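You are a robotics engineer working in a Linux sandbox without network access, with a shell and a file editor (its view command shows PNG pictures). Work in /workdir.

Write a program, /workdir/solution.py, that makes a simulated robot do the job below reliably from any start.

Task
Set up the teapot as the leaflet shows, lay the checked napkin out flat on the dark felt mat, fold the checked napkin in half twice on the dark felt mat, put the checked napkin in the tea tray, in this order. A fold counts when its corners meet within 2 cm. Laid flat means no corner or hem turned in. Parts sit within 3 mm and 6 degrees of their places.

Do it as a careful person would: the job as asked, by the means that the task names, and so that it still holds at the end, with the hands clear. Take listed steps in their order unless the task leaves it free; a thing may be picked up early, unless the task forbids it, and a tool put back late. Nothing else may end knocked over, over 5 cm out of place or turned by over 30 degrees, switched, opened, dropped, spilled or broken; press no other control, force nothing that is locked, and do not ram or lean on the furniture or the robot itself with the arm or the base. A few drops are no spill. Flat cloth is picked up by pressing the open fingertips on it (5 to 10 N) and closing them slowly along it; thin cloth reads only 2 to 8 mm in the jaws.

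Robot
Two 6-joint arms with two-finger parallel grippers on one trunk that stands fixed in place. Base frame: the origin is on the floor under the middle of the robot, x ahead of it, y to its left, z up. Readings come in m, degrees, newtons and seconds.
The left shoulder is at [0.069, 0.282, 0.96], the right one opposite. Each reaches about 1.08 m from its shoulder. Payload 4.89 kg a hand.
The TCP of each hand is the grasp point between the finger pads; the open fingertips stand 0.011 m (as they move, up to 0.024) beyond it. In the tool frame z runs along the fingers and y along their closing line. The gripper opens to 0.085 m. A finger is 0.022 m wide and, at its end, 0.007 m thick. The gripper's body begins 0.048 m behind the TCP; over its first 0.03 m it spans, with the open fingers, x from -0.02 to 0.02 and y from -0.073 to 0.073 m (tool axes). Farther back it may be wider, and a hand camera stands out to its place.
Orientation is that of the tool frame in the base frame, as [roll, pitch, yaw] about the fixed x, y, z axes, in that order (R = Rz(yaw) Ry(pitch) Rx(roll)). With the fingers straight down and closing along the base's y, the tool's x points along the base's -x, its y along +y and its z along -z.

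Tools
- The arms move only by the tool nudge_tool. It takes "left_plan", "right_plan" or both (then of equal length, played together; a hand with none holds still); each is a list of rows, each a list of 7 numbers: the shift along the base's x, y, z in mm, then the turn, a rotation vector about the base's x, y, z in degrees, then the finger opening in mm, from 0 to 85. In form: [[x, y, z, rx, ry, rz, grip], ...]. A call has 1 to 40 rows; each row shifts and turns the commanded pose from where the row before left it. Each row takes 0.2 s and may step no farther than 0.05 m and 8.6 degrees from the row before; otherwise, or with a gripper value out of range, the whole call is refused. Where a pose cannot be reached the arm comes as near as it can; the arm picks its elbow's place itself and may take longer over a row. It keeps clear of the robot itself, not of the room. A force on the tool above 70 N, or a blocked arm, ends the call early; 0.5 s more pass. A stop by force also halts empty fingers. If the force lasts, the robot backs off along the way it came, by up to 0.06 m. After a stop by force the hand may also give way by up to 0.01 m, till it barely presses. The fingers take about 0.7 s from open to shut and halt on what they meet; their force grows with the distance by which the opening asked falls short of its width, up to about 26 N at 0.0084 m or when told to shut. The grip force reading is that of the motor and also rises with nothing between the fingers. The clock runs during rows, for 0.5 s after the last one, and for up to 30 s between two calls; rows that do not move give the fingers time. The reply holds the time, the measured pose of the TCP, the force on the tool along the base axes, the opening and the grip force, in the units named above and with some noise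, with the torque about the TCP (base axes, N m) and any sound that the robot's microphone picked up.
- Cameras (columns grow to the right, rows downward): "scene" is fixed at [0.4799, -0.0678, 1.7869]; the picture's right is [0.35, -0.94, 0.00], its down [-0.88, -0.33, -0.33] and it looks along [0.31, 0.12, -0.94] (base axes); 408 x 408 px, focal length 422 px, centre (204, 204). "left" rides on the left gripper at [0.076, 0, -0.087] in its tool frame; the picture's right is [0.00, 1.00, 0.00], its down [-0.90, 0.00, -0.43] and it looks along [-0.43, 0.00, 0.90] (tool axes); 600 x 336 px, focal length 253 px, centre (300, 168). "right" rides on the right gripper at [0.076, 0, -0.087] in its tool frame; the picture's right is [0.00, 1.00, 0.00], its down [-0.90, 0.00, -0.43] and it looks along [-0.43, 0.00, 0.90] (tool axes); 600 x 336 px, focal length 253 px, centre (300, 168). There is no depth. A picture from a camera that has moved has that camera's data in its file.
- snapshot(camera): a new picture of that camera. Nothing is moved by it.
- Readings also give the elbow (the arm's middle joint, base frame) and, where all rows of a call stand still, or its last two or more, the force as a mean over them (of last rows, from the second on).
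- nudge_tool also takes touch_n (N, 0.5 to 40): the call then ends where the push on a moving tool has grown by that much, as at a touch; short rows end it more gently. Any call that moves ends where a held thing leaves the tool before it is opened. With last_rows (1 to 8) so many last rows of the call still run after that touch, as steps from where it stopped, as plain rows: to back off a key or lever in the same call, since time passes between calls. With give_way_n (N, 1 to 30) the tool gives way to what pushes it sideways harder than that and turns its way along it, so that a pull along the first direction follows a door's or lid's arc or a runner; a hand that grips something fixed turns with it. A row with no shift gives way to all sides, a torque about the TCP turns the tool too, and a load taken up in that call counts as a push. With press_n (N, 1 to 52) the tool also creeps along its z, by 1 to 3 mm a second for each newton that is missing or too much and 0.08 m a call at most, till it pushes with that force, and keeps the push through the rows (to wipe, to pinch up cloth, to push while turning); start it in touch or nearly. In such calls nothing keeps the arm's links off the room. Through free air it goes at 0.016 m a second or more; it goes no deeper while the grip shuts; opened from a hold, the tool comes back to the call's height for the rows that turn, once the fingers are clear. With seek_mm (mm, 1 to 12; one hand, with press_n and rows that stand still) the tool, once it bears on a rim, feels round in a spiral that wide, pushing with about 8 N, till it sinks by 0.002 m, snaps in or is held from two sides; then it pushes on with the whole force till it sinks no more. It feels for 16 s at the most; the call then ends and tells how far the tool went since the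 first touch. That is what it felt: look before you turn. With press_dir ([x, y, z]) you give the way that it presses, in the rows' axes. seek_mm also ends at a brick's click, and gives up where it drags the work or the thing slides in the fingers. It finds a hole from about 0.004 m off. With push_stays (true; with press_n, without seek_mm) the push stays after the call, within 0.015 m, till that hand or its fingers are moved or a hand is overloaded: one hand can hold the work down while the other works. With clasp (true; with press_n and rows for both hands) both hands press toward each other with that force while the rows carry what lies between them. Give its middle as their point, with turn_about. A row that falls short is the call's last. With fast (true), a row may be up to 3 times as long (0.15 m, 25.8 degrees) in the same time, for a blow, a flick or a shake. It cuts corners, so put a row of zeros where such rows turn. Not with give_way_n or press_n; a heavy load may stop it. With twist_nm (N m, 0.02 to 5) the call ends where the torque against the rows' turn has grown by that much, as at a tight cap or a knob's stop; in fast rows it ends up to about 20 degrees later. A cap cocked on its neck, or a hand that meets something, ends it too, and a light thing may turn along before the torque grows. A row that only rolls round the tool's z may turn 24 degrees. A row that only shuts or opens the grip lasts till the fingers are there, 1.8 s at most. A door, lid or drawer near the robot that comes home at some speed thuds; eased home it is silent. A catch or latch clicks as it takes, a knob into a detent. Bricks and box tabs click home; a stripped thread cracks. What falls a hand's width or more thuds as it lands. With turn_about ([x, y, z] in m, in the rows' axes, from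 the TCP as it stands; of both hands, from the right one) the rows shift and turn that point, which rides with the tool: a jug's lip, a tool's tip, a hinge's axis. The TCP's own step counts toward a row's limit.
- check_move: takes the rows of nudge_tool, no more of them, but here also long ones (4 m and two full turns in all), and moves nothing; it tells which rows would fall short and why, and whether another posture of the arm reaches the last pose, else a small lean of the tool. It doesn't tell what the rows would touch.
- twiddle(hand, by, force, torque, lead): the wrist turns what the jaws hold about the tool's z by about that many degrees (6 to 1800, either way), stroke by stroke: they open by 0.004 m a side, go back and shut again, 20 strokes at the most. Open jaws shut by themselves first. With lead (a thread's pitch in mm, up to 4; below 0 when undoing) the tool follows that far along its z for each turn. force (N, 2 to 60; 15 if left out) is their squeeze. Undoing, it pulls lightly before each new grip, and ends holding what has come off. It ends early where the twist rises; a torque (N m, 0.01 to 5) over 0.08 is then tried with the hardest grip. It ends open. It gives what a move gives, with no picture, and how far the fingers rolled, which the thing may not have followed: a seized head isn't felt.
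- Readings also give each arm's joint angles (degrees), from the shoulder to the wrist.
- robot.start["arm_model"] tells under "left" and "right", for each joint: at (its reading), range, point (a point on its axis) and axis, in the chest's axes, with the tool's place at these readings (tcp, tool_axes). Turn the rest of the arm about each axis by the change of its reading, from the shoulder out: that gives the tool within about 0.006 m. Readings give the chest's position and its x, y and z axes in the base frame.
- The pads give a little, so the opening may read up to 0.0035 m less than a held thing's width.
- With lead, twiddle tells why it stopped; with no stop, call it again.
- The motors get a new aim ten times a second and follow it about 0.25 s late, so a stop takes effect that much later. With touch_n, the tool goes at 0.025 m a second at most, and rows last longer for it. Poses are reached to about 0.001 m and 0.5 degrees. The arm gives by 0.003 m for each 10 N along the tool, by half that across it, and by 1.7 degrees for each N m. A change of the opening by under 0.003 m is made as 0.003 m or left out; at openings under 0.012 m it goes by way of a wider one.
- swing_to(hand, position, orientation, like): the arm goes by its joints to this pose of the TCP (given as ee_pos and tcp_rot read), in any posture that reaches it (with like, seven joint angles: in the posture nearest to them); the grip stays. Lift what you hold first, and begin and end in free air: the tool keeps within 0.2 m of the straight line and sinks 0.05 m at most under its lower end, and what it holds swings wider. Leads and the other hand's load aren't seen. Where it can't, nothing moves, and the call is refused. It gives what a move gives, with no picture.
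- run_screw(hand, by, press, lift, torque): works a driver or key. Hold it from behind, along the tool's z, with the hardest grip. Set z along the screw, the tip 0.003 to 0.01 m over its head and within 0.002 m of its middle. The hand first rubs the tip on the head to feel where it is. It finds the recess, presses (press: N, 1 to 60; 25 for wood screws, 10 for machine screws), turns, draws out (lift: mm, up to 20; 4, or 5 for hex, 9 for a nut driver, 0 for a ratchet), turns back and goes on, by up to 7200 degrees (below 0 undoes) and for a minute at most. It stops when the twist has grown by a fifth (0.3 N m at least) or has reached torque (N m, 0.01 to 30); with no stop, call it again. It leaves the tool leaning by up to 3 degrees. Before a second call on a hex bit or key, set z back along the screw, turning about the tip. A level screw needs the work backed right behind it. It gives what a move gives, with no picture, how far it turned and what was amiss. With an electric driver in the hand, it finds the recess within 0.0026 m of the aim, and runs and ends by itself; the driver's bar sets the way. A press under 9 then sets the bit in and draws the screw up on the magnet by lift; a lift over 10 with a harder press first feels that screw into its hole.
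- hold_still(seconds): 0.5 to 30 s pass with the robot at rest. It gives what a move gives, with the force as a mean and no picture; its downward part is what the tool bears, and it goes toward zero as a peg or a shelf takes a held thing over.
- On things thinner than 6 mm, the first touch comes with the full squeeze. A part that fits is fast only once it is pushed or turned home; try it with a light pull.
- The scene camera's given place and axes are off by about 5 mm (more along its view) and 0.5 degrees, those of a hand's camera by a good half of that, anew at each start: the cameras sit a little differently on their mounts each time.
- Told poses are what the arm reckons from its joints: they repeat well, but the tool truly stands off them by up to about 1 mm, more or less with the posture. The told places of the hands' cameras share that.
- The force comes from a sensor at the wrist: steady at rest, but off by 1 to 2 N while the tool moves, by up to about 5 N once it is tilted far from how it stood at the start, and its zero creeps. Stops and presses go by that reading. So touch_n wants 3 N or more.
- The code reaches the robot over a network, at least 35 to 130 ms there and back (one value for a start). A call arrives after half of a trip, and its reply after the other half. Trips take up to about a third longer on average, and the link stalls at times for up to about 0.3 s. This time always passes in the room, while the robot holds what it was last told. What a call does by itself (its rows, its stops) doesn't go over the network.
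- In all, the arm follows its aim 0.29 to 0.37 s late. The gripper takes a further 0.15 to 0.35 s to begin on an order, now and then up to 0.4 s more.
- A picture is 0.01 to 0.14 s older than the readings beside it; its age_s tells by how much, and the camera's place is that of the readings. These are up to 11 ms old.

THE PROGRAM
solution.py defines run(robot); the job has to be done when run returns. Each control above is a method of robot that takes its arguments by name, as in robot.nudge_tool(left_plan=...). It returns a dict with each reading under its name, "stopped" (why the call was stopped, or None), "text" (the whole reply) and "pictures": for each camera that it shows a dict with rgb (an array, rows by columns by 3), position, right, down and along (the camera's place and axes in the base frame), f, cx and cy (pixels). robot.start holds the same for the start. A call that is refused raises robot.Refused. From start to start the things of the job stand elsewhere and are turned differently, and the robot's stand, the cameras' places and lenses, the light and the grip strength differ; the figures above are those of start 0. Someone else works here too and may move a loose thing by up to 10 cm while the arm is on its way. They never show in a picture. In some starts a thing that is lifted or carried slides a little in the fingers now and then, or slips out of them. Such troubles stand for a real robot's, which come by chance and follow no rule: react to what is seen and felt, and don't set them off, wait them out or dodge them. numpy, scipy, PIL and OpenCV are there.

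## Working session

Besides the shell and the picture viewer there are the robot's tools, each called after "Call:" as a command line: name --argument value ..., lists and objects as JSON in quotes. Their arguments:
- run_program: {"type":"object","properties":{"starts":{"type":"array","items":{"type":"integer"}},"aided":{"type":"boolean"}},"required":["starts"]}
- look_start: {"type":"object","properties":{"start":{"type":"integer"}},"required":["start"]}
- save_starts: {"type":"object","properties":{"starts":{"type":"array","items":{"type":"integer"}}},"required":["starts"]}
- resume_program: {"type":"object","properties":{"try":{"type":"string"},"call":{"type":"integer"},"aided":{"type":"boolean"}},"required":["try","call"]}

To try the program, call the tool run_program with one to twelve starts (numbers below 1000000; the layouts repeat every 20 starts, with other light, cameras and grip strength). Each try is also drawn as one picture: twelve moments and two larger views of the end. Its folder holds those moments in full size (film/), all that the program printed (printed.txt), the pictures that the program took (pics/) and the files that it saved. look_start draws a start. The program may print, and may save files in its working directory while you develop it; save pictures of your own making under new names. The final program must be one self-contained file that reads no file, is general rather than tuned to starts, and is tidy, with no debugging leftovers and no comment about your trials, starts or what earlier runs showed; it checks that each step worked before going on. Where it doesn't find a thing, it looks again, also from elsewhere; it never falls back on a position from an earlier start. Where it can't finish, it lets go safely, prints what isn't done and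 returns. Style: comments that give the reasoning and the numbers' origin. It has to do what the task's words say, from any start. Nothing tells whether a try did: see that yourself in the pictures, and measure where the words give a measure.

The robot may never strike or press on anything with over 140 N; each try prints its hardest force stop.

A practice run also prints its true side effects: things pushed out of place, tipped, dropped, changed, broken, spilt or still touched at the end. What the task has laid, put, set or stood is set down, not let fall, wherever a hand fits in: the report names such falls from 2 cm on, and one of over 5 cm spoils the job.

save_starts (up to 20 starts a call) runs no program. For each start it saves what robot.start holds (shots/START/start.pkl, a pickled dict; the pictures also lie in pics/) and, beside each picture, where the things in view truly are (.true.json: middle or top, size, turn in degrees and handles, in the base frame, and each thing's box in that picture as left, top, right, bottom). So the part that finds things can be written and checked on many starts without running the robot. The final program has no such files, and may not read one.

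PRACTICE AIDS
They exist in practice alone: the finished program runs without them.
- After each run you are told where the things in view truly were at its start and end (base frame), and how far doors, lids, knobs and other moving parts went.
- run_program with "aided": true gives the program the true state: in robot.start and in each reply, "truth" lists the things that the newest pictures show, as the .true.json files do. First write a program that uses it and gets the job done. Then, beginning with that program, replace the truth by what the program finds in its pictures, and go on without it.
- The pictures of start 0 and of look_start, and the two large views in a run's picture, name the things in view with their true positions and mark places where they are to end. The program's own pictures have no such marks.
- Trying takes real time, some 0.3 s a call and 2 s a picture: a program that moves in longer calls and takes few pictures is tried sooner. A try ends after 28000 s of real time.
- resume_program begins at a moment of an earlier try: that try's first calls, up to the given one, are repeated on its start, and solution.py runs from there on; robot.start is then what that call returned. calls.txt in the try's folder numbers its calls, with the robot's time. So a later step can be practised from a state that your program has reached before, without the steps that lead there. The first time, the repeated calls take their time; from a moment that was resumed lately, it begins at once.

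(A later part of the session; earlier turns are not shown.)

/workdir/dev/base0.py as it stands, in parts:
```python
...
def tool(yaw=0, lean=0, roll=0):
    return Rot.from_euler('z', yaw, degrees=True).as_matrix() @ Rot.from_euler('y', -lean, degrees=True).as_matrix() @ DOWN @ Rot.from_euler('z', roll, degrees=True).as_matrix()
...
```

Call:
run_program --starts '[0]' --aided true

```text
start 0: the program ran to its end; ended at 22 s after 22 calls; force stops 0; side effects: none; picture: runs/003_start0/film.png
truly, at the start (base frame, m): tealight glass middle [0.765, -0.06, 0.749], turned -12.0 degrees; tealight middle [0.672, -0.007, 0.751], turned 19.0 degrees; warmer cross middle [0.703, 0.22, 0.75], turned 25.0 degrees; teapot middle [0.952, 0.131, 0.781], turned -160.0 degrees; tea infuser middle [0.86, -0.037, 0.773], turned 97.0 degrees; teapot lid middle [0.784, 0.054, 0.759], turned -47.0 degrees; checked napkin middle [0.793, 0.402, 0.757], its own corners [[0.72, 0.49, 0.741], [0.764, 0.375, 0.743], [0.844, 0.32, 0.784], [0.82, 0.459, 0.741]], 30% lying open; dark felt mat top [0.828, 0.07, 0.743], turned 180.0 degrees; tea tray top [0.843, -0.26, 0.746], turned 180.0 degrees; tea tray middle [0.843, -0.26, 0.752], turned -90.0 degrees
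truly, at the end (base frame, m): tealight glass middle [0.765, -0.06, 0.749], turned -12.0 degrees; tealight middle [0.672, -0.007, 0.751], turned 19.0 degrees; warmer cross middle [0.703, 0.22, 0.75], turned 25.0 degrees; teapot middle [0.952, 0.131, 0.781], turned -160.0 degrees; tea infuser middle [0.86, -0.037, 0.773], turned 97.0 degrees; checked napkin middle [0.793, 0.402, 0.757], its own corners [[0.72, 0.49, 0.741], [0.764, 0.375, 0.743], [0.844, 0.32, 0.784], [0.82, 0.459, 0.741]], 30% lying open; dark felt mat top [0.828, 0.07, 0.743], turned 180.0 degrees; tea tray top [0.843, -0.26, 0.746], turned 180.0 degrees; tea set leaflet middle [1.182, 0.039, 0.873], turned -92.0 degrees; tea tray middle [0.843, -0.26, 0.752], turned -90.0 degrees; tea warmer middle [0.971, -0.26, 0.768], turned -90.0 degrees
, 180.0] [0.2, -0.1, 0.4] 0.0853 None [] t 17.7 real 1.1
go right [ 0.8  -0.03  0.88] [0.7992, -0.0292, 0.8808] [-179.9, 0.3, -180.0] [-0.4, -0.4, 0.3] 0.0853 None [] t 19.8 real 1.6
snap r3 real 1.1
go right [0.88 0.1  0.87] [0.8788, 0.0999, 0.8701] [179.8, 19.8, 179.9] [1.5, 0.8, -0.2] 0.0853 None [] t 21.5 real 1.2
snap r4 real 1.2
{'stopped': None, 'text': 'right hand would fall short: row 1 (row 1: joint 3 at its end (1 is at the shoulder); short by 0.183 m and 0.0 degrees; no clear posture reaches the last pose from here)', 'right hand would fall short': 'row 1 (row 1: joint 3 at its end (1 is at the shoulder); short by 0.183 m and 0.0 degrees; no clear posture reaches the last pose from here)', 'truth': [{'name': 'tealight glass', 'centre': [0.765, -0.06, 0.749], 'size': [0.047, 0.047, 0.013], 'yaw': -12.0, 'tilt': 0, 'foot_top_z': [0.743, 0.756]}, {'name': 'tealight', 'centre': [0.672, -0.007, 0.751], 'size': [0.038, 0.038, 0.016], 'yaw': 19.0, 'tilt':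 0, 'foot_top_z': [0.743, 0.759]}, {'name': 'warmer cross', 'centre': [0.703, 0.22, 0.75], 'size': [0.12, 0.12, 0.014], 'yaw': 25.0, 'tilt': 0, 'foot_top_z': [0.743, 0.757]}, {'name': 'teapot', 'centre': [0.952, 0.131, 0.781], 'size': [0.175, 0.099, 0.076], 'yaw': -160.0, 'tilt': 0, 'foot_top_z': [0.743, 0.819]}, {'name': 'tea infuser', 'centre': [0.86, -0.037, 0.773], 'size': [0.055, 0.055, 0.06], 'yaw': 97.0, 'tilt': 0, 'foot_top_z': [0.743, 0.803]}, {'name': 'teapot lid', 'centre': [0.784, 0.054, 0.759], 'size': [0.056, 0.056, 0.033], 'yaw': -47.0, 'tilt': 0, 'foot_top_z': [0.743, 0.776]}, {'name': 'checked napkin', 'centre': [0.793, 0.402, 0.757], 'corners': [[0.844, 0.32, 0.784], [0.89, 0.434, 0.743], [0.72, 0.49, 0.741], [0.683, 0.416, 0.743]], 'top_z': 0.794, 'own_corners': [[0.72, 0.49, 0.741], [0.764, 0.375, 0.743], [0.844, 0.32, 0.784], [0.82, 0.459, 0.741]], 'lies_open': 0.3}, {'name': 'dark felt mat', 'top': [0.828, 0.07, 0.743], 'size': [0.36, 0.36], 'yaw': 180.0}, {'name': 'tea tray', 'top': [0.843, -0.26, 0.746], 'size': [0.372, 0.222], 'yaw': 180.0}, {'name': 'tea set leaflet', 'centre': [1.182, 0.039, 0.873], 'size': [0.42, 0.193, 0.265], 'yaw': -92.0, 'tilt': 0, 'foot_top_z': [0.74, 1.005]}, {'name': 'tea tray', 'centre': [0.843, -0.26, 0.752], 'size': [0.24, 0.39, 0.024], 'yaw': -90.0, 'tilt': 0, 'foot_top_z': [0.74, 0.764]}, {'name': 'tea warmer', 'centre': [0.971, -0.26, 0.768], 'size': [0.112, 0.112, 0.044], 'yaw': -90.0, 'tilt': 0, 'foot_top_z': [0.746, 0.79]}], 'pictures': {}}
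```

```bash
cd /workdir; ls -R runs/003_start0; head -c 3500 runs/003_start0/printed.txt; grep -E '^(go|snap)' runs/003_start0/printed.txt; cat runs/003_start0/calls.txt | head -30
```

```text
runs/003_start0:
calls.txt
film
film.png
l1.pkl
l2.pkl
l3.pkl
l4.pkl
l5.pkl
l6.pkl
pics
printed.txt
r1.pkl
r2.pkl
r3.pkl
r4.pkl
solution.py

runs/003_start0/film:
00_0s.png
01_0s.png
02_6s.png
03_6s.png
04_11s.png
05_11s.png
06_16s.png
07_16s.png
08_21s.png
09_21s.png
10_22s.png
11_22s.png

runs/003_start0/pics:
000_left.json
000_left.png
000_right.json
000_right.png
000_scene.json
000_scene.png
002_left.json
002_left.png
004_left.json
004_left.png
007_left.json
007_left.png
009_left.json
009_left.png
011_left.json
011_left.png
014_left.json
014_left.png
016_right.json
016_right.png
019_right.json
019_right.png
022_right.json
022_right.png
025_right.json
025_right.png
/workdir/runs/003_start0 ['.link', 'solution.py', 'printed.txt', 'pics'] ['Refused', 'start']
go left [0.85 0.1  1.  ] [0.8503, 0.1004, 0.9997] [179.8, 29.6, -180.0] [0.0, -1.5, -0.8] 0.0853 None [] t 2.4 real 1.9
time_s: 2.4
left_ee_pos: [0.8503, 0.1004, 0.9997]
left_tcp_rot: [179.8, 29.6, -180.0]
left_contact_force: [0.0, -1.5, -0.8]
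left_ft_torque: [0.15, -0.06, 0.1]
left_grip_width: 0.0853
left_gripper_force: 0.0
left_joint angles: [15.1, 39.7, 0.0, 68.9, 137.2, 97.6, 13.2]
left_elbow: [0.3199, 0.3418, 1.2869]
right_ee_pos: [0.5227, -0.2029, 1.0255]
right_tcp_rot: [-180.0, 0.0, -180.0]
right_contact_force: [-0.2, -0.2, 0.0]
right_ft_torque: [0.04, -0.05, 0.02]
right_grip_width: 0.0853
right_gripper_force: 0.1
right_joint angles: [10.0, 2.5, 0.0, 104.8, 107.4, 90.0, 10.0]
right_elbow: [0.077, -0.4101, 1.3848]
left joints allow a turn about the tool's z of: [180.0, -160.0]
chest position: [0.0, -0.0001, 0.9601]
chest axes: [[1.0, -0.0001, -0.0001], [0.0001, 1.0, 0.0001], [0.0001, -0.0001, 1.0]]
dict_keys(['stopped', 'text', 'time_s', 'left_ee_pos', 'left_tcp_rot', 'left_contact_force', 'left_ft_torque', 'left_grip_width', 'left_gripper_force', 'left_joint angles', 'left_elbow', 'right_ee_pos', 'right_tcp_rot', 'right_contact_force', 'right_ft_torque', 'right_grip_width', 'right_gripper_force', 'right_joint angles', 'right_elbow', "left joints allow a turn about the tool's z of", 'chest position', 'chest axes', 'truth', 'pictures'])
snap l1 real 1.5
go left [1.   0.08 0.93] [1.0, 0.0806, 0.9296] [-179.9, 44.8, -179.8] [-0.3, -2.6, -1.4] 0.0853 None [] t 4.2 real 1.2
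snap l2 real 1.1
go left [1.03 0.18 0.93] [1.0296, 0.18, 0.9295] [-179.8, 44.9, -179.8] [-0.6, -1.9, -1.0] 0.0853 None [] t 5.6 real 1.0
snap l3 real 1.1
go left [1.03 0.   0.93] [1.0286, 0.0105, 0.9291] [-179.9, 44.9, -179.8] [-0.4, -2.6, -1.4] 0.0853 None [] t 7.3 real 1.4
snap l4 real 0.9
go left [0.8  0.4  0.95] [0.7989, 0.4114, 0.949] [-179.9, 0.2, -179.8] [-0.4, 0.3, -0.4] 0.0853 None [] t 10.6 real 2.1
snap l5 real 1.2
go left [0.8  0.4  0.85] [0.7992, 0.4112, 0.8497] [180.0, 0.0, -179.8] [0.1, 0.0, -0.2] 0.0853 None [] t 12.1 real 1.3
snap l6 real 0.9
go right [ 0.9  -0.26  0.9 ] [0.8996, -0.2591, 0.9] [-180.0, -0.1, -180.0] [-0.4, -0.2, 0.2] 0.0853 None [] t 14.7 real 1.7
snap r1 real 1.2
go right [ 0.96 -0.26  0.83] [0.9592, -0.2593, 0.8305] [179.9, 9.7, -180.0] [0.5, 0.4, 0.5] 0.0853 None [] t 16.2 real 1.0
snap r2 real 1.2
go right [ 0.9  -0.26  0.9 ] [0.8996, -0.2591, 0.9003] [-180.0, 0.4, 180.0] [0.2, -0.1, 0.4] 0.0853 None [] t 17.7 real 1.1
go right [ 0.8  -0.03  0.88] [0.7992, -0.0292, 0.8808] [-179.9, 0.3, -180.0] [-0.4, -0.4, 0.3] 0.0853 None [] t 19.8 real 1.6
snap r3 real 1.1
go right [0.88 0.1  0.87] [0.8788, 0.0999, 0.8701] [179.8, 19.8, 179.9] [1.5, 0.8, -0.2] 0.0853 None [] t 21.5 real 1.2
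snap r4 real 1.2
{'stopped': None, 'text': 'right hand would fall short: row 1 (row 1: joint 3 at its end (1 is at the shoulder); short by 0.183 m and 0.0 degrees; no clear posture reaches the last pose from here)', 'right hand would fall short': 'row 1 (row 1: joint 3 at its end (1 is at the shoulder); short by 0.183 m and 0.0 degrees; no clear posture reaches the last pose from here)', 'truth': [{'name': 'tealight glass', 'centre': [0.765, -0.06, 0.749], 'size': [0.047, 0.047, 0.013], 'yaw': -12.0, 'tilt': 0, 'foot_top_z': [0.743, 0.756]}, {'name': 'tealight', 'centre': [0.672, -0.007, 0.751], 'size': [0.038, 0.038, 0.016], 'yaw': 19.0, 'tilt': 0, 'foot_top_z': go left [0.85 0.1  1.  ] [0.8503, 0.1004, 0.9997] [179.8, 29.6, -180.0] [0.0, -1.5, -0.8] 0.0853 None [] t 2.4 real 1.9
snap l1 real 1.5
go left [1.   0.08 0.93] [1.0, 0.0806, 0.9296] [-179.9, 44.8, -179.8] [-0.3, -2.6, -1.4] 0.0853 None [] t 4.2 real 1.2
snap l2 real 1.1
go left [1.03 0.18 0.93] [1.0296, 0.18, 0.9295] [-179.8, 44.9, -179.8] [-0.6, -1.9, -1.0] 0.0853 None [] t 5.6 real 1.0
snap l3 real 1.1
go left [1.03 0.   0.93] [1.0286, 0.0105, 0.9291] [-179.9, 44.9, -179.8] [-0.4, -2.6, -1.4] 0.0853 None [] t 7.3 real 1.4
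snap l4 real 0.9
go left [0.8  0.4  0.95] [0.7989, 0.4114, 0.949] [-179.9, 0.2, -179.8] [-0.4, 0.3, -0.4] 0.0853 None [] t 10.6 real 2.1
snap l5 real 1.2
go left [0.8  0.4  0.85] [0.7992, 0.4112, 0.8497] [180.0, 0.0, -179.8] [0.1, 0.0, -0.2] 0.0853 None [] t 12.1 real 1.3
snap l6 real 0.9
go right [ 0.9  -0.26  0.9 ] [0.8996, -0.2591, 0.9] [-180.0, -0.1, -180.0] [-0.4, -0.2, 0.2] 0.0853 None [] t 14.7 real 1.7
snap r1 real 1.2
go right [ 0.96 -0.26  0.83] [0.9592, -0.2593, 0.8305] [179.9, 9.7, -180.0] [0.5, 0.4, 0.5] 0.0853 None [] t 16.2 real 1.0
snap r2 real 1.2
go right [ 0.9  -0.26  0.9 ] [0.8996, -0.2591, 0.9003] [-180.0, 0.4, 180.0] [0.2, -0.1, 0.4] 0.0853 None [] t 17.7 real 1.1
go right [ 0.8  -0.03  0.88] [0.7992, -0.0292, 0.8808] [-179.9, 0.3, -180.0] [-0.4, -0.4, 0.3] 0.0853 None [] t 19.8 real 1.6
snap r3 real 1.1
go right [0.88 0.1  0.87] [0.8788, 0.0999, 0.8701] [179.8, 19.8, 179.9] [1.5, 0.8, -0.2] 0.0853 None [] t 21.5 real 1.2
snap r4 real 1.2
1 2.4 s nudge_tool
2 2.5 s snapshot
3 4.2 s nudge_tool
4 4.3 s snapshot
5 5.6 s nudge_tool
6 5.7 s snapshot
7 7.3 s nudge_tool
8 7.5 s snapshot
9 10.6 s nudge_tool
10 10.7 s snapshot
11 12.1 s nudge_tool
12 12.2 s snapshot
13 14.7 s nudge_tool
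14 14.8 s snapshot
15 16.2 s nudge_tool
16 16.3 s snapshot
17 17.7 s nudge_tool
18 19.8 s nudge_tool
19 19.9 s snapshot
20 21.5 s nudge_tool
21 21.6 s snapshot
22 21.6 s check_move
```

View /workdir/runs/003_start0/film.png

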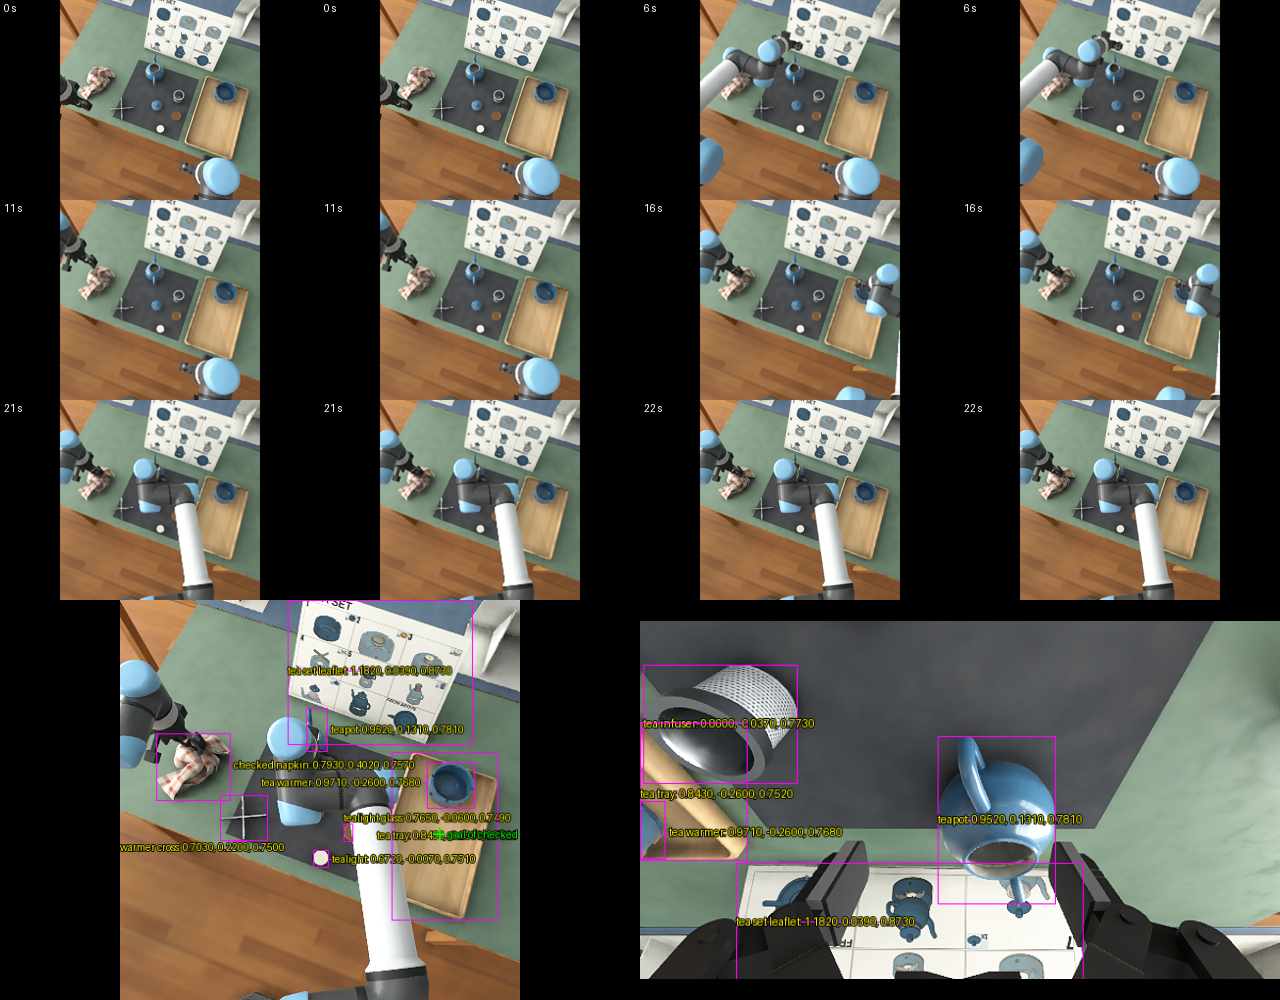

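```bash
cd /workdir; cat > dev/mont.py <<'EOF'
#!/usr/bin/env python3
"""mont.py out.png scale cols [-r] files..."""
import sys, cv2, numpy as np, os
out, sc, cols = sys.argv[1], float(sys.argv[2]), int(sys.argv[3])
fs = sys.argv[4:]; rot = '-r' in fs; fs=[f for f in fs if f!='-r']
ims=[]
for f in fs:
    im=cv2.imread(f)
    if rot and im.shape[1]==600: im=cv2.rotate(im,cv2.ROTATE_180)
    im=cv2.resize(im,None,fx=sc,fy=sc,interpolation=cv2.INTER_CUBIC if sc>1 else cv2.INTER_AREA)
    cv2.putText(im,os.path.basename(f)[:-4],(5,16),0,0.5,(0,255,255),1)
    ims.append(im)
H=max(i.shape[0] for i in ims); W=max(i.shape[1] for i in ims)
rows=(len(ims)+cols-1)//cols
M=np.zeros((rows*H,cols*W,3),np.uint8)
for k,i in enumerate(ims): M[k//cols*H:k//cols*H+i.shape[0],k%cols*W:k%cols*W+i.shape[1]]=i
cv2.imwrite(out,M)
EOF
chmod +x dev/mont.py; P=runs/003_start0/pics; dev/mont.py v/a.png 1.5 2 -r $P/002_left.png $P/004_left.png $P/007_left.png $P/009_left.png;  dev/mont.py v/b.png 1.5 2 -r $P/011_left.png $P/014_left.png $P/016_right.png $P/019_right.png $P/022_right.png $P/025_right.png
```

```text
(no output)
```

View /workdir/v/a.png

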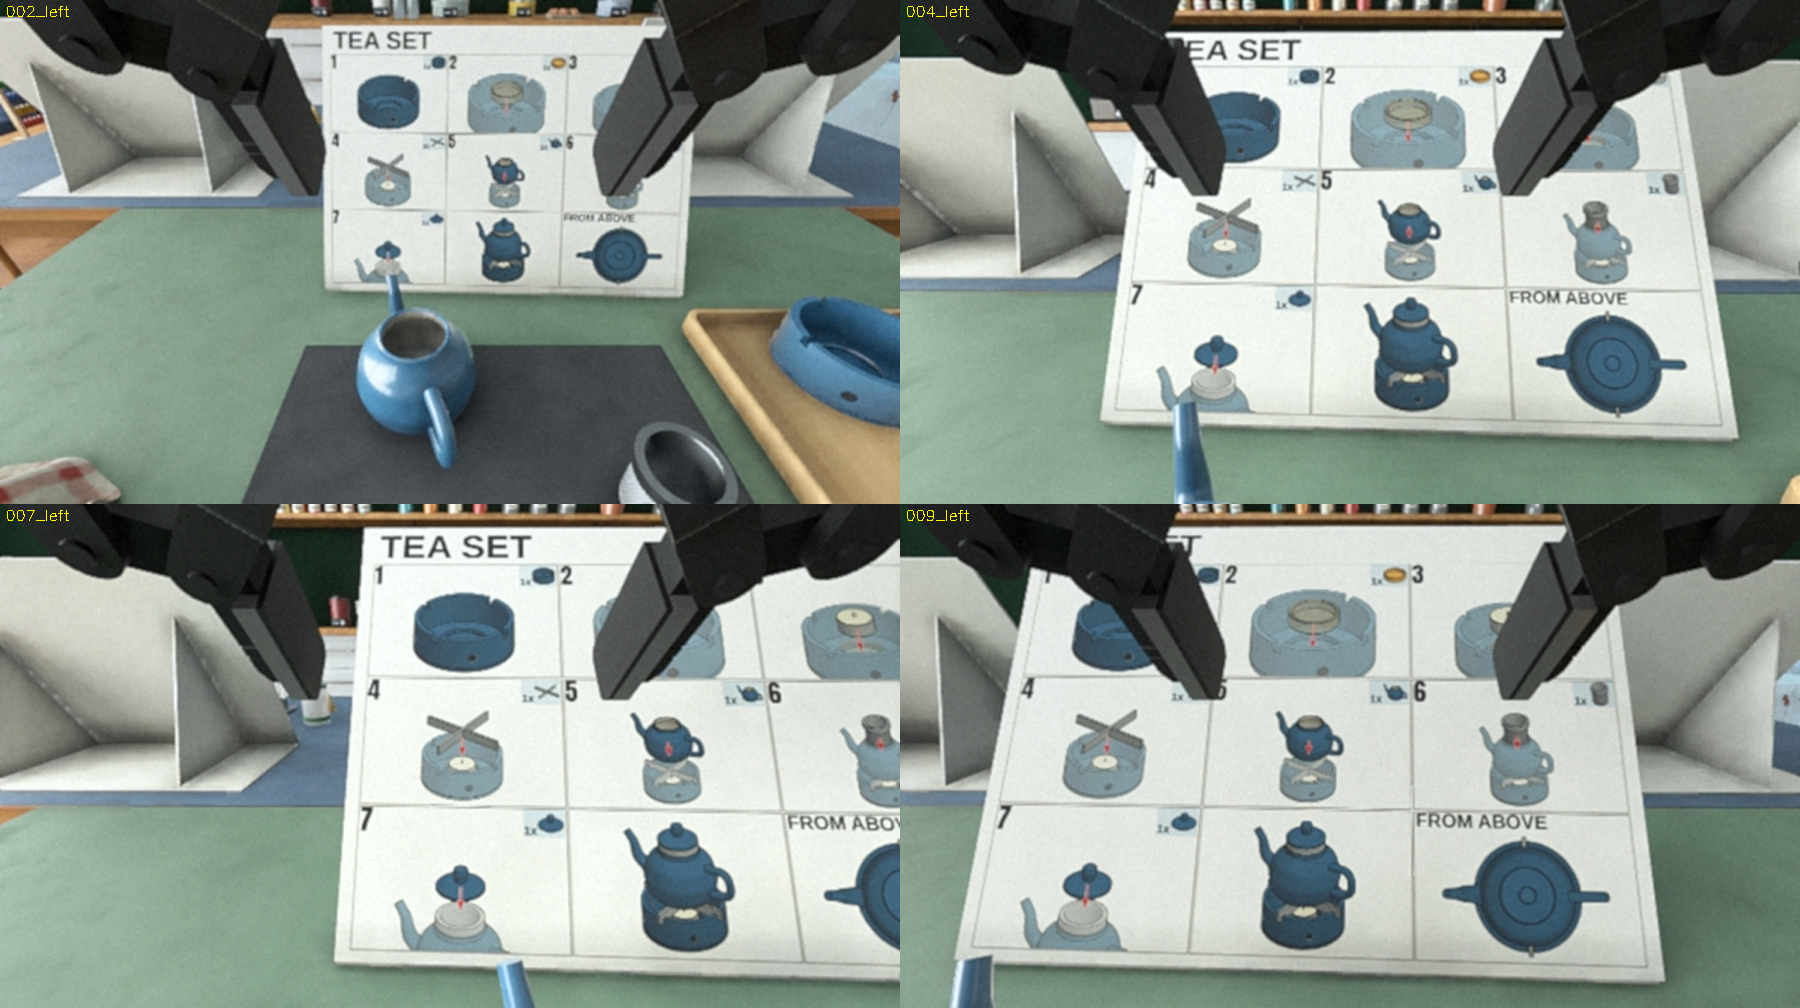

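View /workdir/v/b.png

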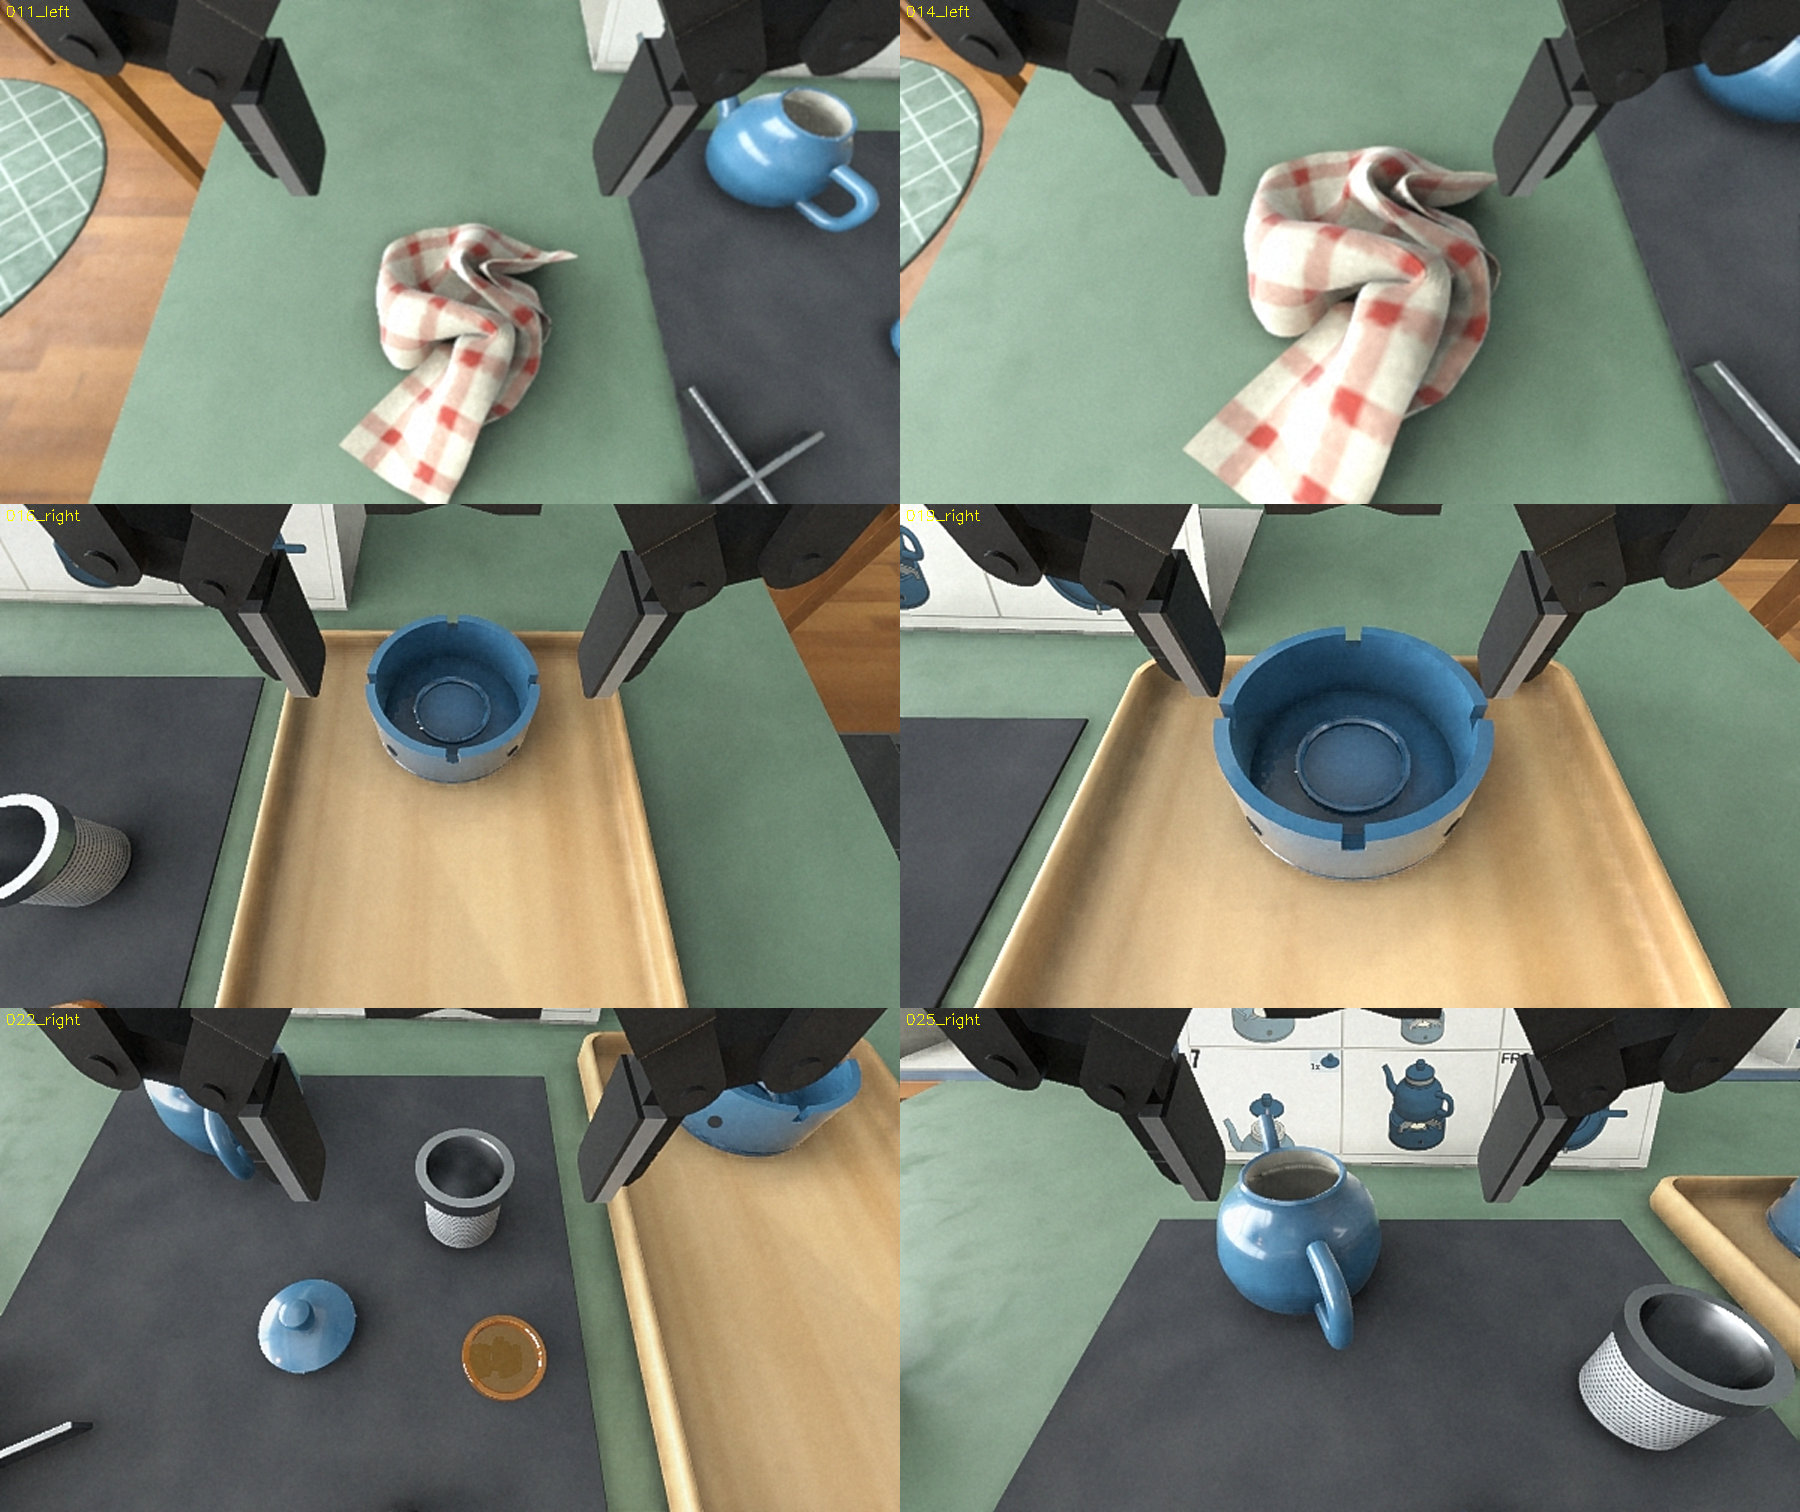

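```bash
cd /workdir/dev && cat > kin.py <<'EOF'
import numpy as np, pickle
from scipy.spatial.transform import Rotation as Rot
class Kin:
    def __init__(s, start, hand):
        m = start['arm_model'][hand]
        s.idx=[0,1,3,4,5,6]
        C=np.array(start['chest axes']).T; c=np.array(start['chest position'])
        s.at=np.radians(np.array(m['at'])[s.idx]); s.rng=np.radians(np.array(m['range'])[s.idx])
        s.pt=np.array(m['point'])[s.idx]@C.T+c; s.ax=np.array(m['axis'])[s.idx]@C.T
        s.ax/=np.linalg.norm(s.ax,axis=1)[:,None]
        s.tcp=C@m['tcp']+c; s.R=C@np.array(m['tool_axes']).T
    def fk(s,q):
        R=np.eye(3); t=np.zeros(3); P=[];A=[]
        for i in range(6):
            P.append(R@s.pt[i]+t); A.append(R@s.ax[i])
            Ri=Rot.from_rotvec(s.ax[i]*(q[i]-s.at[i])).as_matrix()
            t=R@(s.pt[i]-Ri@s.pt[i])+t; R=R@Ri
        return R@s.tcp+t,R@s.R,np.array(P),np.array(A)
    def ik(s,p,R,q=None):
        q=s.at.copy() if q is None else q.copy()
        for it in range(60):
            pp,RR,P,A=s.fk(q)
            e=np.r_[p-pp,0.3*Rot.from_matrix(R@RR.T).as_rotvec()]
            if np.linalg.norm(e)<1e-4: return q,0
            J=np.vstack([np.cross(A,pp-P).T,0.3*A.T])
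            dq=J.T@np.linalg.solve(J@J.T+1e-4*np.eye(6),e)
            q=np.clip(q+dq*min(1,0.4/np.abs(dq).max()),s.rng[:,0],s.rng[:,1])
        return q,np.linalg.norm(e)
if __name__=='__main__':
    from base0 import tool
    st=pickle.load(open('../shots/0/start.pkl','rb'))
    k=Kin(st,'right')
    r=pickle.load(open('../runs/003_start0/r4.pkl','rb'))
    print(k.fk(np.radians(np.array(r['right_joint angles'])[k.idx]))[0], r['right_ee_pos'], r['right_tcp_rot'])
    for p in [(0.971,-0.26,0.775),(0.971,-0.26,0.86),(0.971,-0.26,0.96),(0.971,-0.46,0.96),(1.0,0,0.78),(1.0,0,0.9),(0.98,0.13,0.82),(0.98,0.13,0.9),(0.82,0.17,0.78),(0.7,0.22,0.78),(0.98,-0.08,0.77),(0.98,0.12,0.77),(0.98,0.22,0.77)]:
        out=[]
        for lean in (0,5,10,15,20,25,30,40):
            q,e=k.ik(np.array(p),tool(0,lean)); out.append('%4.0f'%np.degrees(q[2]) if e==0 else '   -')
        print(p,*out)
EOF
python3 kin.py; python3 -c "
import pickle
for n in ['l1','l2','r1','r2']:
    r=pickle.load(open(f'/workdir/runs/003_start0/{n}.pkl','rb'))
    h='left' if n[0]=='l' else 'right'
    print(r[h+'_ee_pos'],r[h+'_tcp_rot'],{k:v for k,v in r['pictures'][h].items() if k!='rgb'})
"
```

```text
Traceback (most recent call last):
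  File "/workdir/dev/kin.py", line 34, in <module>
    print(k.fk(np.radians(np.array(r['right_joint angles'])[k.idx]))[0], r['right_ee_pos'], r['right_tcp_rot'])
                                   ~^^^^^^^^^^^^^^^^^^^^^^
KeyError: 'right_joint angles'
Traceback (most recent call last):
  File "<string>", line 6, in <module>
    print(r[h+'_ee_pos'],r[h+'_tcp_rot'],{k:v for k,v in r['pictures'][h].items() if k!='rgb'})
          ~^^^^^^^^^^^^^
KeyError: 'left_ee_pos'
```

```bash
cd /workdir/dev && python3 -c "
import pickle
for n in ['l1','l2','r1','r2']:
    r=pickle.load(open(f'/workdir/runs/003_start0/{n}.pkl','rb'))
    h='left' if n[0]=='l' else 'right'
    print(r.keys(), r['text'],{k:v for k,v in r['pictures'][h].items() if k!='rgb'})
"; sed -i '/r4.pkl/d;/right_joint angles/d' kin.py; python3 kin.py
```

```text
dict_keys(['stopped', 'text', 'taken', 'truth', 'pictures']) taken {'position': array([0.7417, 0.0989, 1.037 ]), 'right': array([-1.0e-04,  1.0e+00,  2.3e-03]), 'down': array([ 0.5718, -0.0018,  0.8204]), 'along': array([ 0.8204,  0.0014, -0.5718]), 'f': 253.0, 'cx': 300.0, 'cy': 168.0, 'age_s': 0.038}
dict_keys(['stopped', 'text', 'taken', 'truth', 'pictures']) taken {'position': array([0.8853, 0.0793, 0.9373]), 'right': array([-0.0013,  1.    , -0.0016]), 'down': array([0.3369, 0.002 , 0.9416]), 'along': array([ 9.416e-01,  7.000e-04, -3.369e-01]), 'f': 253.0, 'cx': 300.0, 'cy': 168.0, 'age_s': 0.038}
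dict_keys(['stopped', 'text', 'taken', 'truth', 'pictures']) taken {'position': array([ 0.8233, -0.2591,  0.9872]), 'right': array([5.e-04, 1.e+00, 0.e+00]), 'down': array([ 9.041e-01, -5.000e-04,  4.274e-01]), 'along': array([ 4.274e-01, -2.000e-04, -9.041e-01]), 'f': 253.0, 'cx': 300.0, 'cy': 168.0, 'age_s': 0.043}
dict_keys(['stopped', 'text', 'taken', 'truth', 'pictures']) taken {'position': array([ 0.8693, -0.2591,  0.9034]), 'right': array([6.e-04, 1.e+00, 6.e-04]), 'down': array([ 8.169e-01, -8.000e-04,  5.767e-01]), 'along': array([ 5.767e-01,  1.000e-04, -8.169e-01]), 'f': 253.0, 'cx': 300.0, 'cy': 168.0, 'age_s': 0.023}
(0.971, -0.26, 0.775)    -   26   36   44   50   56   60   66
(0.971, -0.26, 0.86)    -   19   32   41   49   54   59   66
(0.971, -0.26, 0.96)    -    -   19   32   42   49   55   64
(0.971, -0.46, 0.96)    -    8   28   39   47   53   59   68
(1.0, 0, 0.78)    -    -    -    -    -    -    -   21
(1.0, 0, 0.9)    -    -    -    -    -    -    -   21
(0.98, 0.13, 0.82)    -    -    -    -    -    -    -    -
(0.98, 0.13, 0.9)    -    -    -    -    -    -    -    -
(0.82, 0.17, 0.78)    -    -    -   18   28   34   39   46
(0.7, 0.22, 0.78)   25   33   40   45   50   53   56   60
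(0.98, -0.08, 0.77)    -    -    -    5   24   32   38   46
(0.98, 0.12, 0.77)    -    -    -    -    -    -    -    -
(0.98, 0.22, 0.77)    -    -    -    -    -    -    -    -
```

```bash
cd /workdir/dev && cat > base0.py <<'EOF'
import numpy as np, cv2, pickle, time
from scipy.spatial.transform import Rotation as Rot
DOWN = np.diag([-1.0, 1.0, -1.0])
CAM=np.array([0.076,0,-0.087]); ALONG=np.array([-0.43,0,0.903])
def tool(yaw=0, lean=0, roll=0):
    return Rot.from_euler('z', yaw, degrees=True).as_matrix() @ Rot.from_euler('y', -lean, degrees=True).as_matrix() @ DOWN @ Rot.from_euler('z', roll, degrees=True).as_matrix()
class R:
    def __init__(s, robot):
        s.r = robot; s.last = robot.start
        s.g = {h: 85 for h in ('left','right')}
        s.n = 0
    def pose(s,h):
        return np.array(s.last[h+'_ee_pos']), Rot.from_euler('xyz', s.last[h+'_tcp_rot'], degrees=True).as_matrix()
    def rows(s, h, p=None, R=None, g=None, step=0.045, n=1):
        p0,R0=s.pose(h)
        p = p0 if p is None else np.array(p, float); R = R0 if R is None else R
        g = s.g[h] if g is None else g
        d = p - p0; w = Rot.from_matrix(R @ R0.T).as_rotvec(degrees=True)
        n = int(max(n, np.ceil(np.linalg.norm(d)/step), np.ceil(np.linalg.norm(w)/8)))
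        s.g[h] = g
        return [[*(d*1000/n), *(w/n), g]]*n
    def go(s, h, p=None, R=None, g=None, step=0.045, n=1, rest=0, **kw):
        rows = [[float(x) for x in r] for r in s.rows(h, p, R, g, step, n)]+[[0]*6+[s.g[h]]]*rest
        for i in range(0, len(rows), 40):
            t=time.time()
            s.last = s.r.nudge_tool(**{h+'_plan': rows[i:i+40]}, **kw)
        L=s.last
        print('go', h, None if p is None else np.round(p,4), L[h+'_ee_pos'], L[h+'_tcp_rot'], L[h+'_contact_force'], L[h+'_ft_torque'], L[h+'_grip_width'], L['stopped'], 't', L['time_s'], 'real %.1f'%(time.time()-t))
        return L
    def snap(s, cam, name):
        r = s.r.snapshot(camera=cam)
        r['last']={k:v for k,v in s.last.items() if k!='pictures'}
        pickle.dump(r, open(f'{name}.pkl','wb'))
        cv2.imwrite(f'{name}.png', r['pictures'][cam]['rgb'][:,:,::-1])
        return r
    def view(s,h,target,yaw,lean,dist,name):
        Rm=tool(yaw,lean); p=np.array(target)-Rm@(CAM+dist*ALONG)
        s.go(h,p,Rm,rest=2); s.snap(h,name)
EOF
cat > e2.py <<'EOF'
def run(robot):
    b = R(robot)
    T={t['name']:np.array(t.get('centre',t.get('top'))) for t in robot.start['truth']}
    W=np.array([0.971,-0.26,0.77])
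    for i,(yaw,lean,d) in enumerate([(0,0,0.2),(0,-10,0.19),(30,10,0.19),(-30,10,0.19),(0,30,0.21),(0,50,0.22),(-60,0,0.2),(50,5,0.2)]):
        b.view('right',W,yaw,lean,d,f'w{i}')
    b.go('right',(0.8,-0.2,0.95),tool())
    for nm,k in [('tea infuser','i'),('tealight glass','g'),('tealight','t'),('teapot lid','l')]:
        for i,(yaw,lean,d) in enumerate([(20,-20,0.19),(20,10,0.19),(-30,0,0.19),(60,20,0.2)]):
            b.view('right',T[nm],yaw,lean,d,f'{k}{i}')
    b.go('right',(0.6,-0.3,1.0),tool())
    P=T['teapot']+[0,0,0.01]
    for i,(yaw,lean,d) in enumerate([(-20,0,0.22),(-20,20,0.22),(-70,20,0.21),(-70,50,0.22),(10,30,0.22)]):
        b.view('left',P,yaw,lean,d,f'p{i}')
    for i,(yaw,lean,d) in enumerate([(-20,-20,0.18),(-20,10,0.17),(-65,30,0.19),(25,30,0.19)]):
        b.view('left',T['warmer cross'],yaw,lean,d,f'c{i}')
    b.go('left',(0.62,0.1,0.9),tool())
    for i,(nm,yaw) in enumerate([('tealight',-20),('tealight glass',-10),('teapot lid',0),('tea infuser',-20)]):
        b.view('left',T[nm],yaw,45,0.2,f's{i}')
EOF
cat base0.py e2.py > ../solution.py
```

```text
(no output)
```

Call:
run_program --starts '[0]' --aided true

```text
start 0: the program ran to its end; ended at 104 s after 77 calls; force stops 0; side effects: none; picture: runs/004_start0/film.png
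truly, at the start (base frame, m): tealight glass middle [0.765, -0.06, 0.749], turned -12.0 degrees; tealight middle [0.672, -0.007, 0.751], turned 19.0 degrees; warmer cross middle [0.703, 0.22, 0.75], turned 25.0 degrees; teapot middle [0.952, 0.131, 0.781], turned -160.0 degrees; tea infuser middle [0.86, -0.037, 0.773], turned 97.0 degrees; teapot lid middle [0.784, 0.054, 0.759], turned -47.0 degrees; checked napkin middle [0.793, 0.402, 0.757], its own corners [[0.72, 0.49, 0.741], [0.764, 0.375, 0.743], [0.844, 0.32, 0.784], [0.82, 0.459, 0.741]], 30% lying open; dark felt mat top [0.828, 0.07, 0.743], turned 180.0 degrees; tea tray top [0.843, -0.26, 0.746], turned 180.0 degrees; tea tray middle [0.843, -0.26, 0.752], turned -90.0 degrees
truly, at the end (base frame, m): tealight glass middle [0.765, -0.06, 0.749], turned -12.0 degrees; tealight middle [0.672, -0.007, 0.751], turned 19.0 degrees; warmer cross middle [0.703, 0.22, 0.75], turned 25.0 degrees; teapot middle [0.952, 0.131, 0.781], turned -160.0 degrees; tea infuser middle [0.86, -0.037, 0.773], turned 97.0 degrees; teapot lid middle [0.784, 0.054, 0.759], turned -47.0 degrees; checked napkin middle [0.793, 0.402, 0.757], its own corners [[0.72, 0.49, 0.741], [0.764, 0.375, 0.743], [0.844, 0.32, 0.784], [0.82, 0.459, 0.741]], 30% lying open; dark felt mat top [0.828, 0.07, 0.743], turned 180.0 degrees; tea tray top [0.843, -0.26, 0.746], turned 180.0 degrees; tea tray middle [0.843, -0.26, 0.752], turned -90.0 degrees; tea warmer middle [0.971, -0.26, 0.768], turned -90.0 degrees; tea set leaflet middle [1.182, 0.039, 0.873], turned -92.0 degrees
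8, 9.8, -160.2] [0.9, 0.4, 0.5] [-0.07, 0.15, 0.04] 0.0853 None t 60.4 real 1.2
go right [0.7791 0.0568 0.8436] [0.7785, 0.0575, 0.8439] [-179.7, 0.3, 150.3] [-0.5, 0.0, 0.0] [-0.01, -0.08, 0.03] 0.0853 None t 63.1 real 1.5
go right [0.7633 0.0181 0.8435] [0.763, 0.0177, 0.8439] [179.8, 19.9, -120.0] [1.1, 0.9, 0.7] [-0.18, 0.17, 0.03] 0.0853 None t 66.8 real 2.1
go right [ 0.6 -0.3  1. ] [0.6, -0.2997, 0.9993] [179.9, 0.2, -180.0] [0.3, 0.1, 0.7] [-0.02, 0.06, 0.02] 0.0853 None t 69.4 real 1.7
go left [0.9345 0.1374 0.9027] [0.9238, 0.143, 0.9044] [-180.0, 0.3, 160.8] [0.1, -0.5, -0.4] [0.06, 0.02, 0.02] 0.0853 None t 72.1 real 1.7
go left [0.8997 0.15   0.8896] [0.8988, 0.1506, 0.891] [179.8, 20.1, 159.9] [0.0, -1.1, 0.0] [0.13, 0.0, 0.06] 0.0853 None t 74.1 real 1.2
go left [0.9354 0.1766 0.8825] [0.9358, 0.1761, 0.8822] [179.9, 20.0, 109.7] [0.0, -0.7, -0.5] [0.04, -0.01, 0.01] 0.0853 None t 76.8 real 1.6
go left [0.9187 0.2226 0.8485] [0.9191, 0.2231, 0.8487] [-179.4, 49.9, 110.4] [0.2, -2.1, 0.8] [0.24, 0.03, 0.03] 0.0853 None t 78.9 real 1.2
go left [0.8812 0.1185 0.8784] [0.8812, 0.1183, 0.8786] [179.8, 30.4, -170.3] [-0.5, -1.3, -0.4] [0.15, -0.13, 0.09] 0.0853 None t 82.3 real 2.1
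go left [0.726  0.2116 0.8215] [0.7254, 0.2118, 0.8221] [179.7, -20.2, 160.2] [0.2, 0.7, 0.4] [-0.06, 0.02, 0.08] 0.0853 None t 85.2 real 2.1
go left [0.6948 0.223  0.816 ] [0.6959, 0.2229, 0.8156] [-179.8, 9.9, 160.1] [-0.1, 0.1, -0.2] [-0.03, -0.03, 0.0] 0.0853 None t 87.3 real 1.3
go left [0.683  0.2628 0.8204] [0.6827, 0.2628, 0.8206] [179.9, 29.8, 114.8] [0.1, -1.0, 0.2] [0.1, 0.01, 0.01] 0.0853 None t 90.0 real 1.7
go left [0.6602 0.2    0.8204] [0.6606, 0.2009, 0.8213] [179.9, 30.4, -155.2] [0.3, -0.5, -0.4] [0.07, -0.01, 0.04] 0.0853 None t 93.6 real 2.0
go left [0.62 0.1  0.9 ] [0.6194, 0.0994, 0.8991] [179.9, -0.2, -179.7] [0.2, 0.5, -0.6] [-0.09, 0.04, 0.02] 0.0853 None t 95.5 real 1.1
go left [0.6032 0.0181 0.8101] [0.6036, 0.0179, 0.8103] [179.8, 45.0, 159.7] [0.0, -1.6, -0.2] [0.12, -0.06, 0.12] 0.0853 None t 98.1 real 1.6
go left [ 0.6929 -0.0473  0.8081] [0.6929, -0.0469, 0.8076] [179.8, 44.6, 170.0] [0.1, -1.6, 0.0] [0.13, -0.01, 0.14] 0.0853 None t 100.0 real 1.1
go left [0.7107 0.054  0.8181] [0.711, 0.054, 0.8185] [-179.5, 45.3, -179.8] [-0.1, -2.0, -0.9] [0.16, -0.13, 0.17] 0.0853 None t 101.8 real 1.2
go left [ 0.7912 -0.0119  0.8321] [0.7911, -0.0117, 0.8319] [179.8, 45.0, 160.1] [-0.1, -2.0, -0.3] [0.13, -0.08, 0.17] 0.0853 None t 103.7 real 1.1
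```

```bash
cd /workdir/runs/004_start0; ../../dev/mont.py ../../v/a.png 1.5 2 -r w0.png w1.png w2.png w5.png p0.png p1.png p2.png p3.png;  ../../dev/mont.py ../../v/b.png 1.5 2 -r c0.png c2.png s0.png s1.png s2.png s3.png g1.png i0.png
```

```text
(no output)
```

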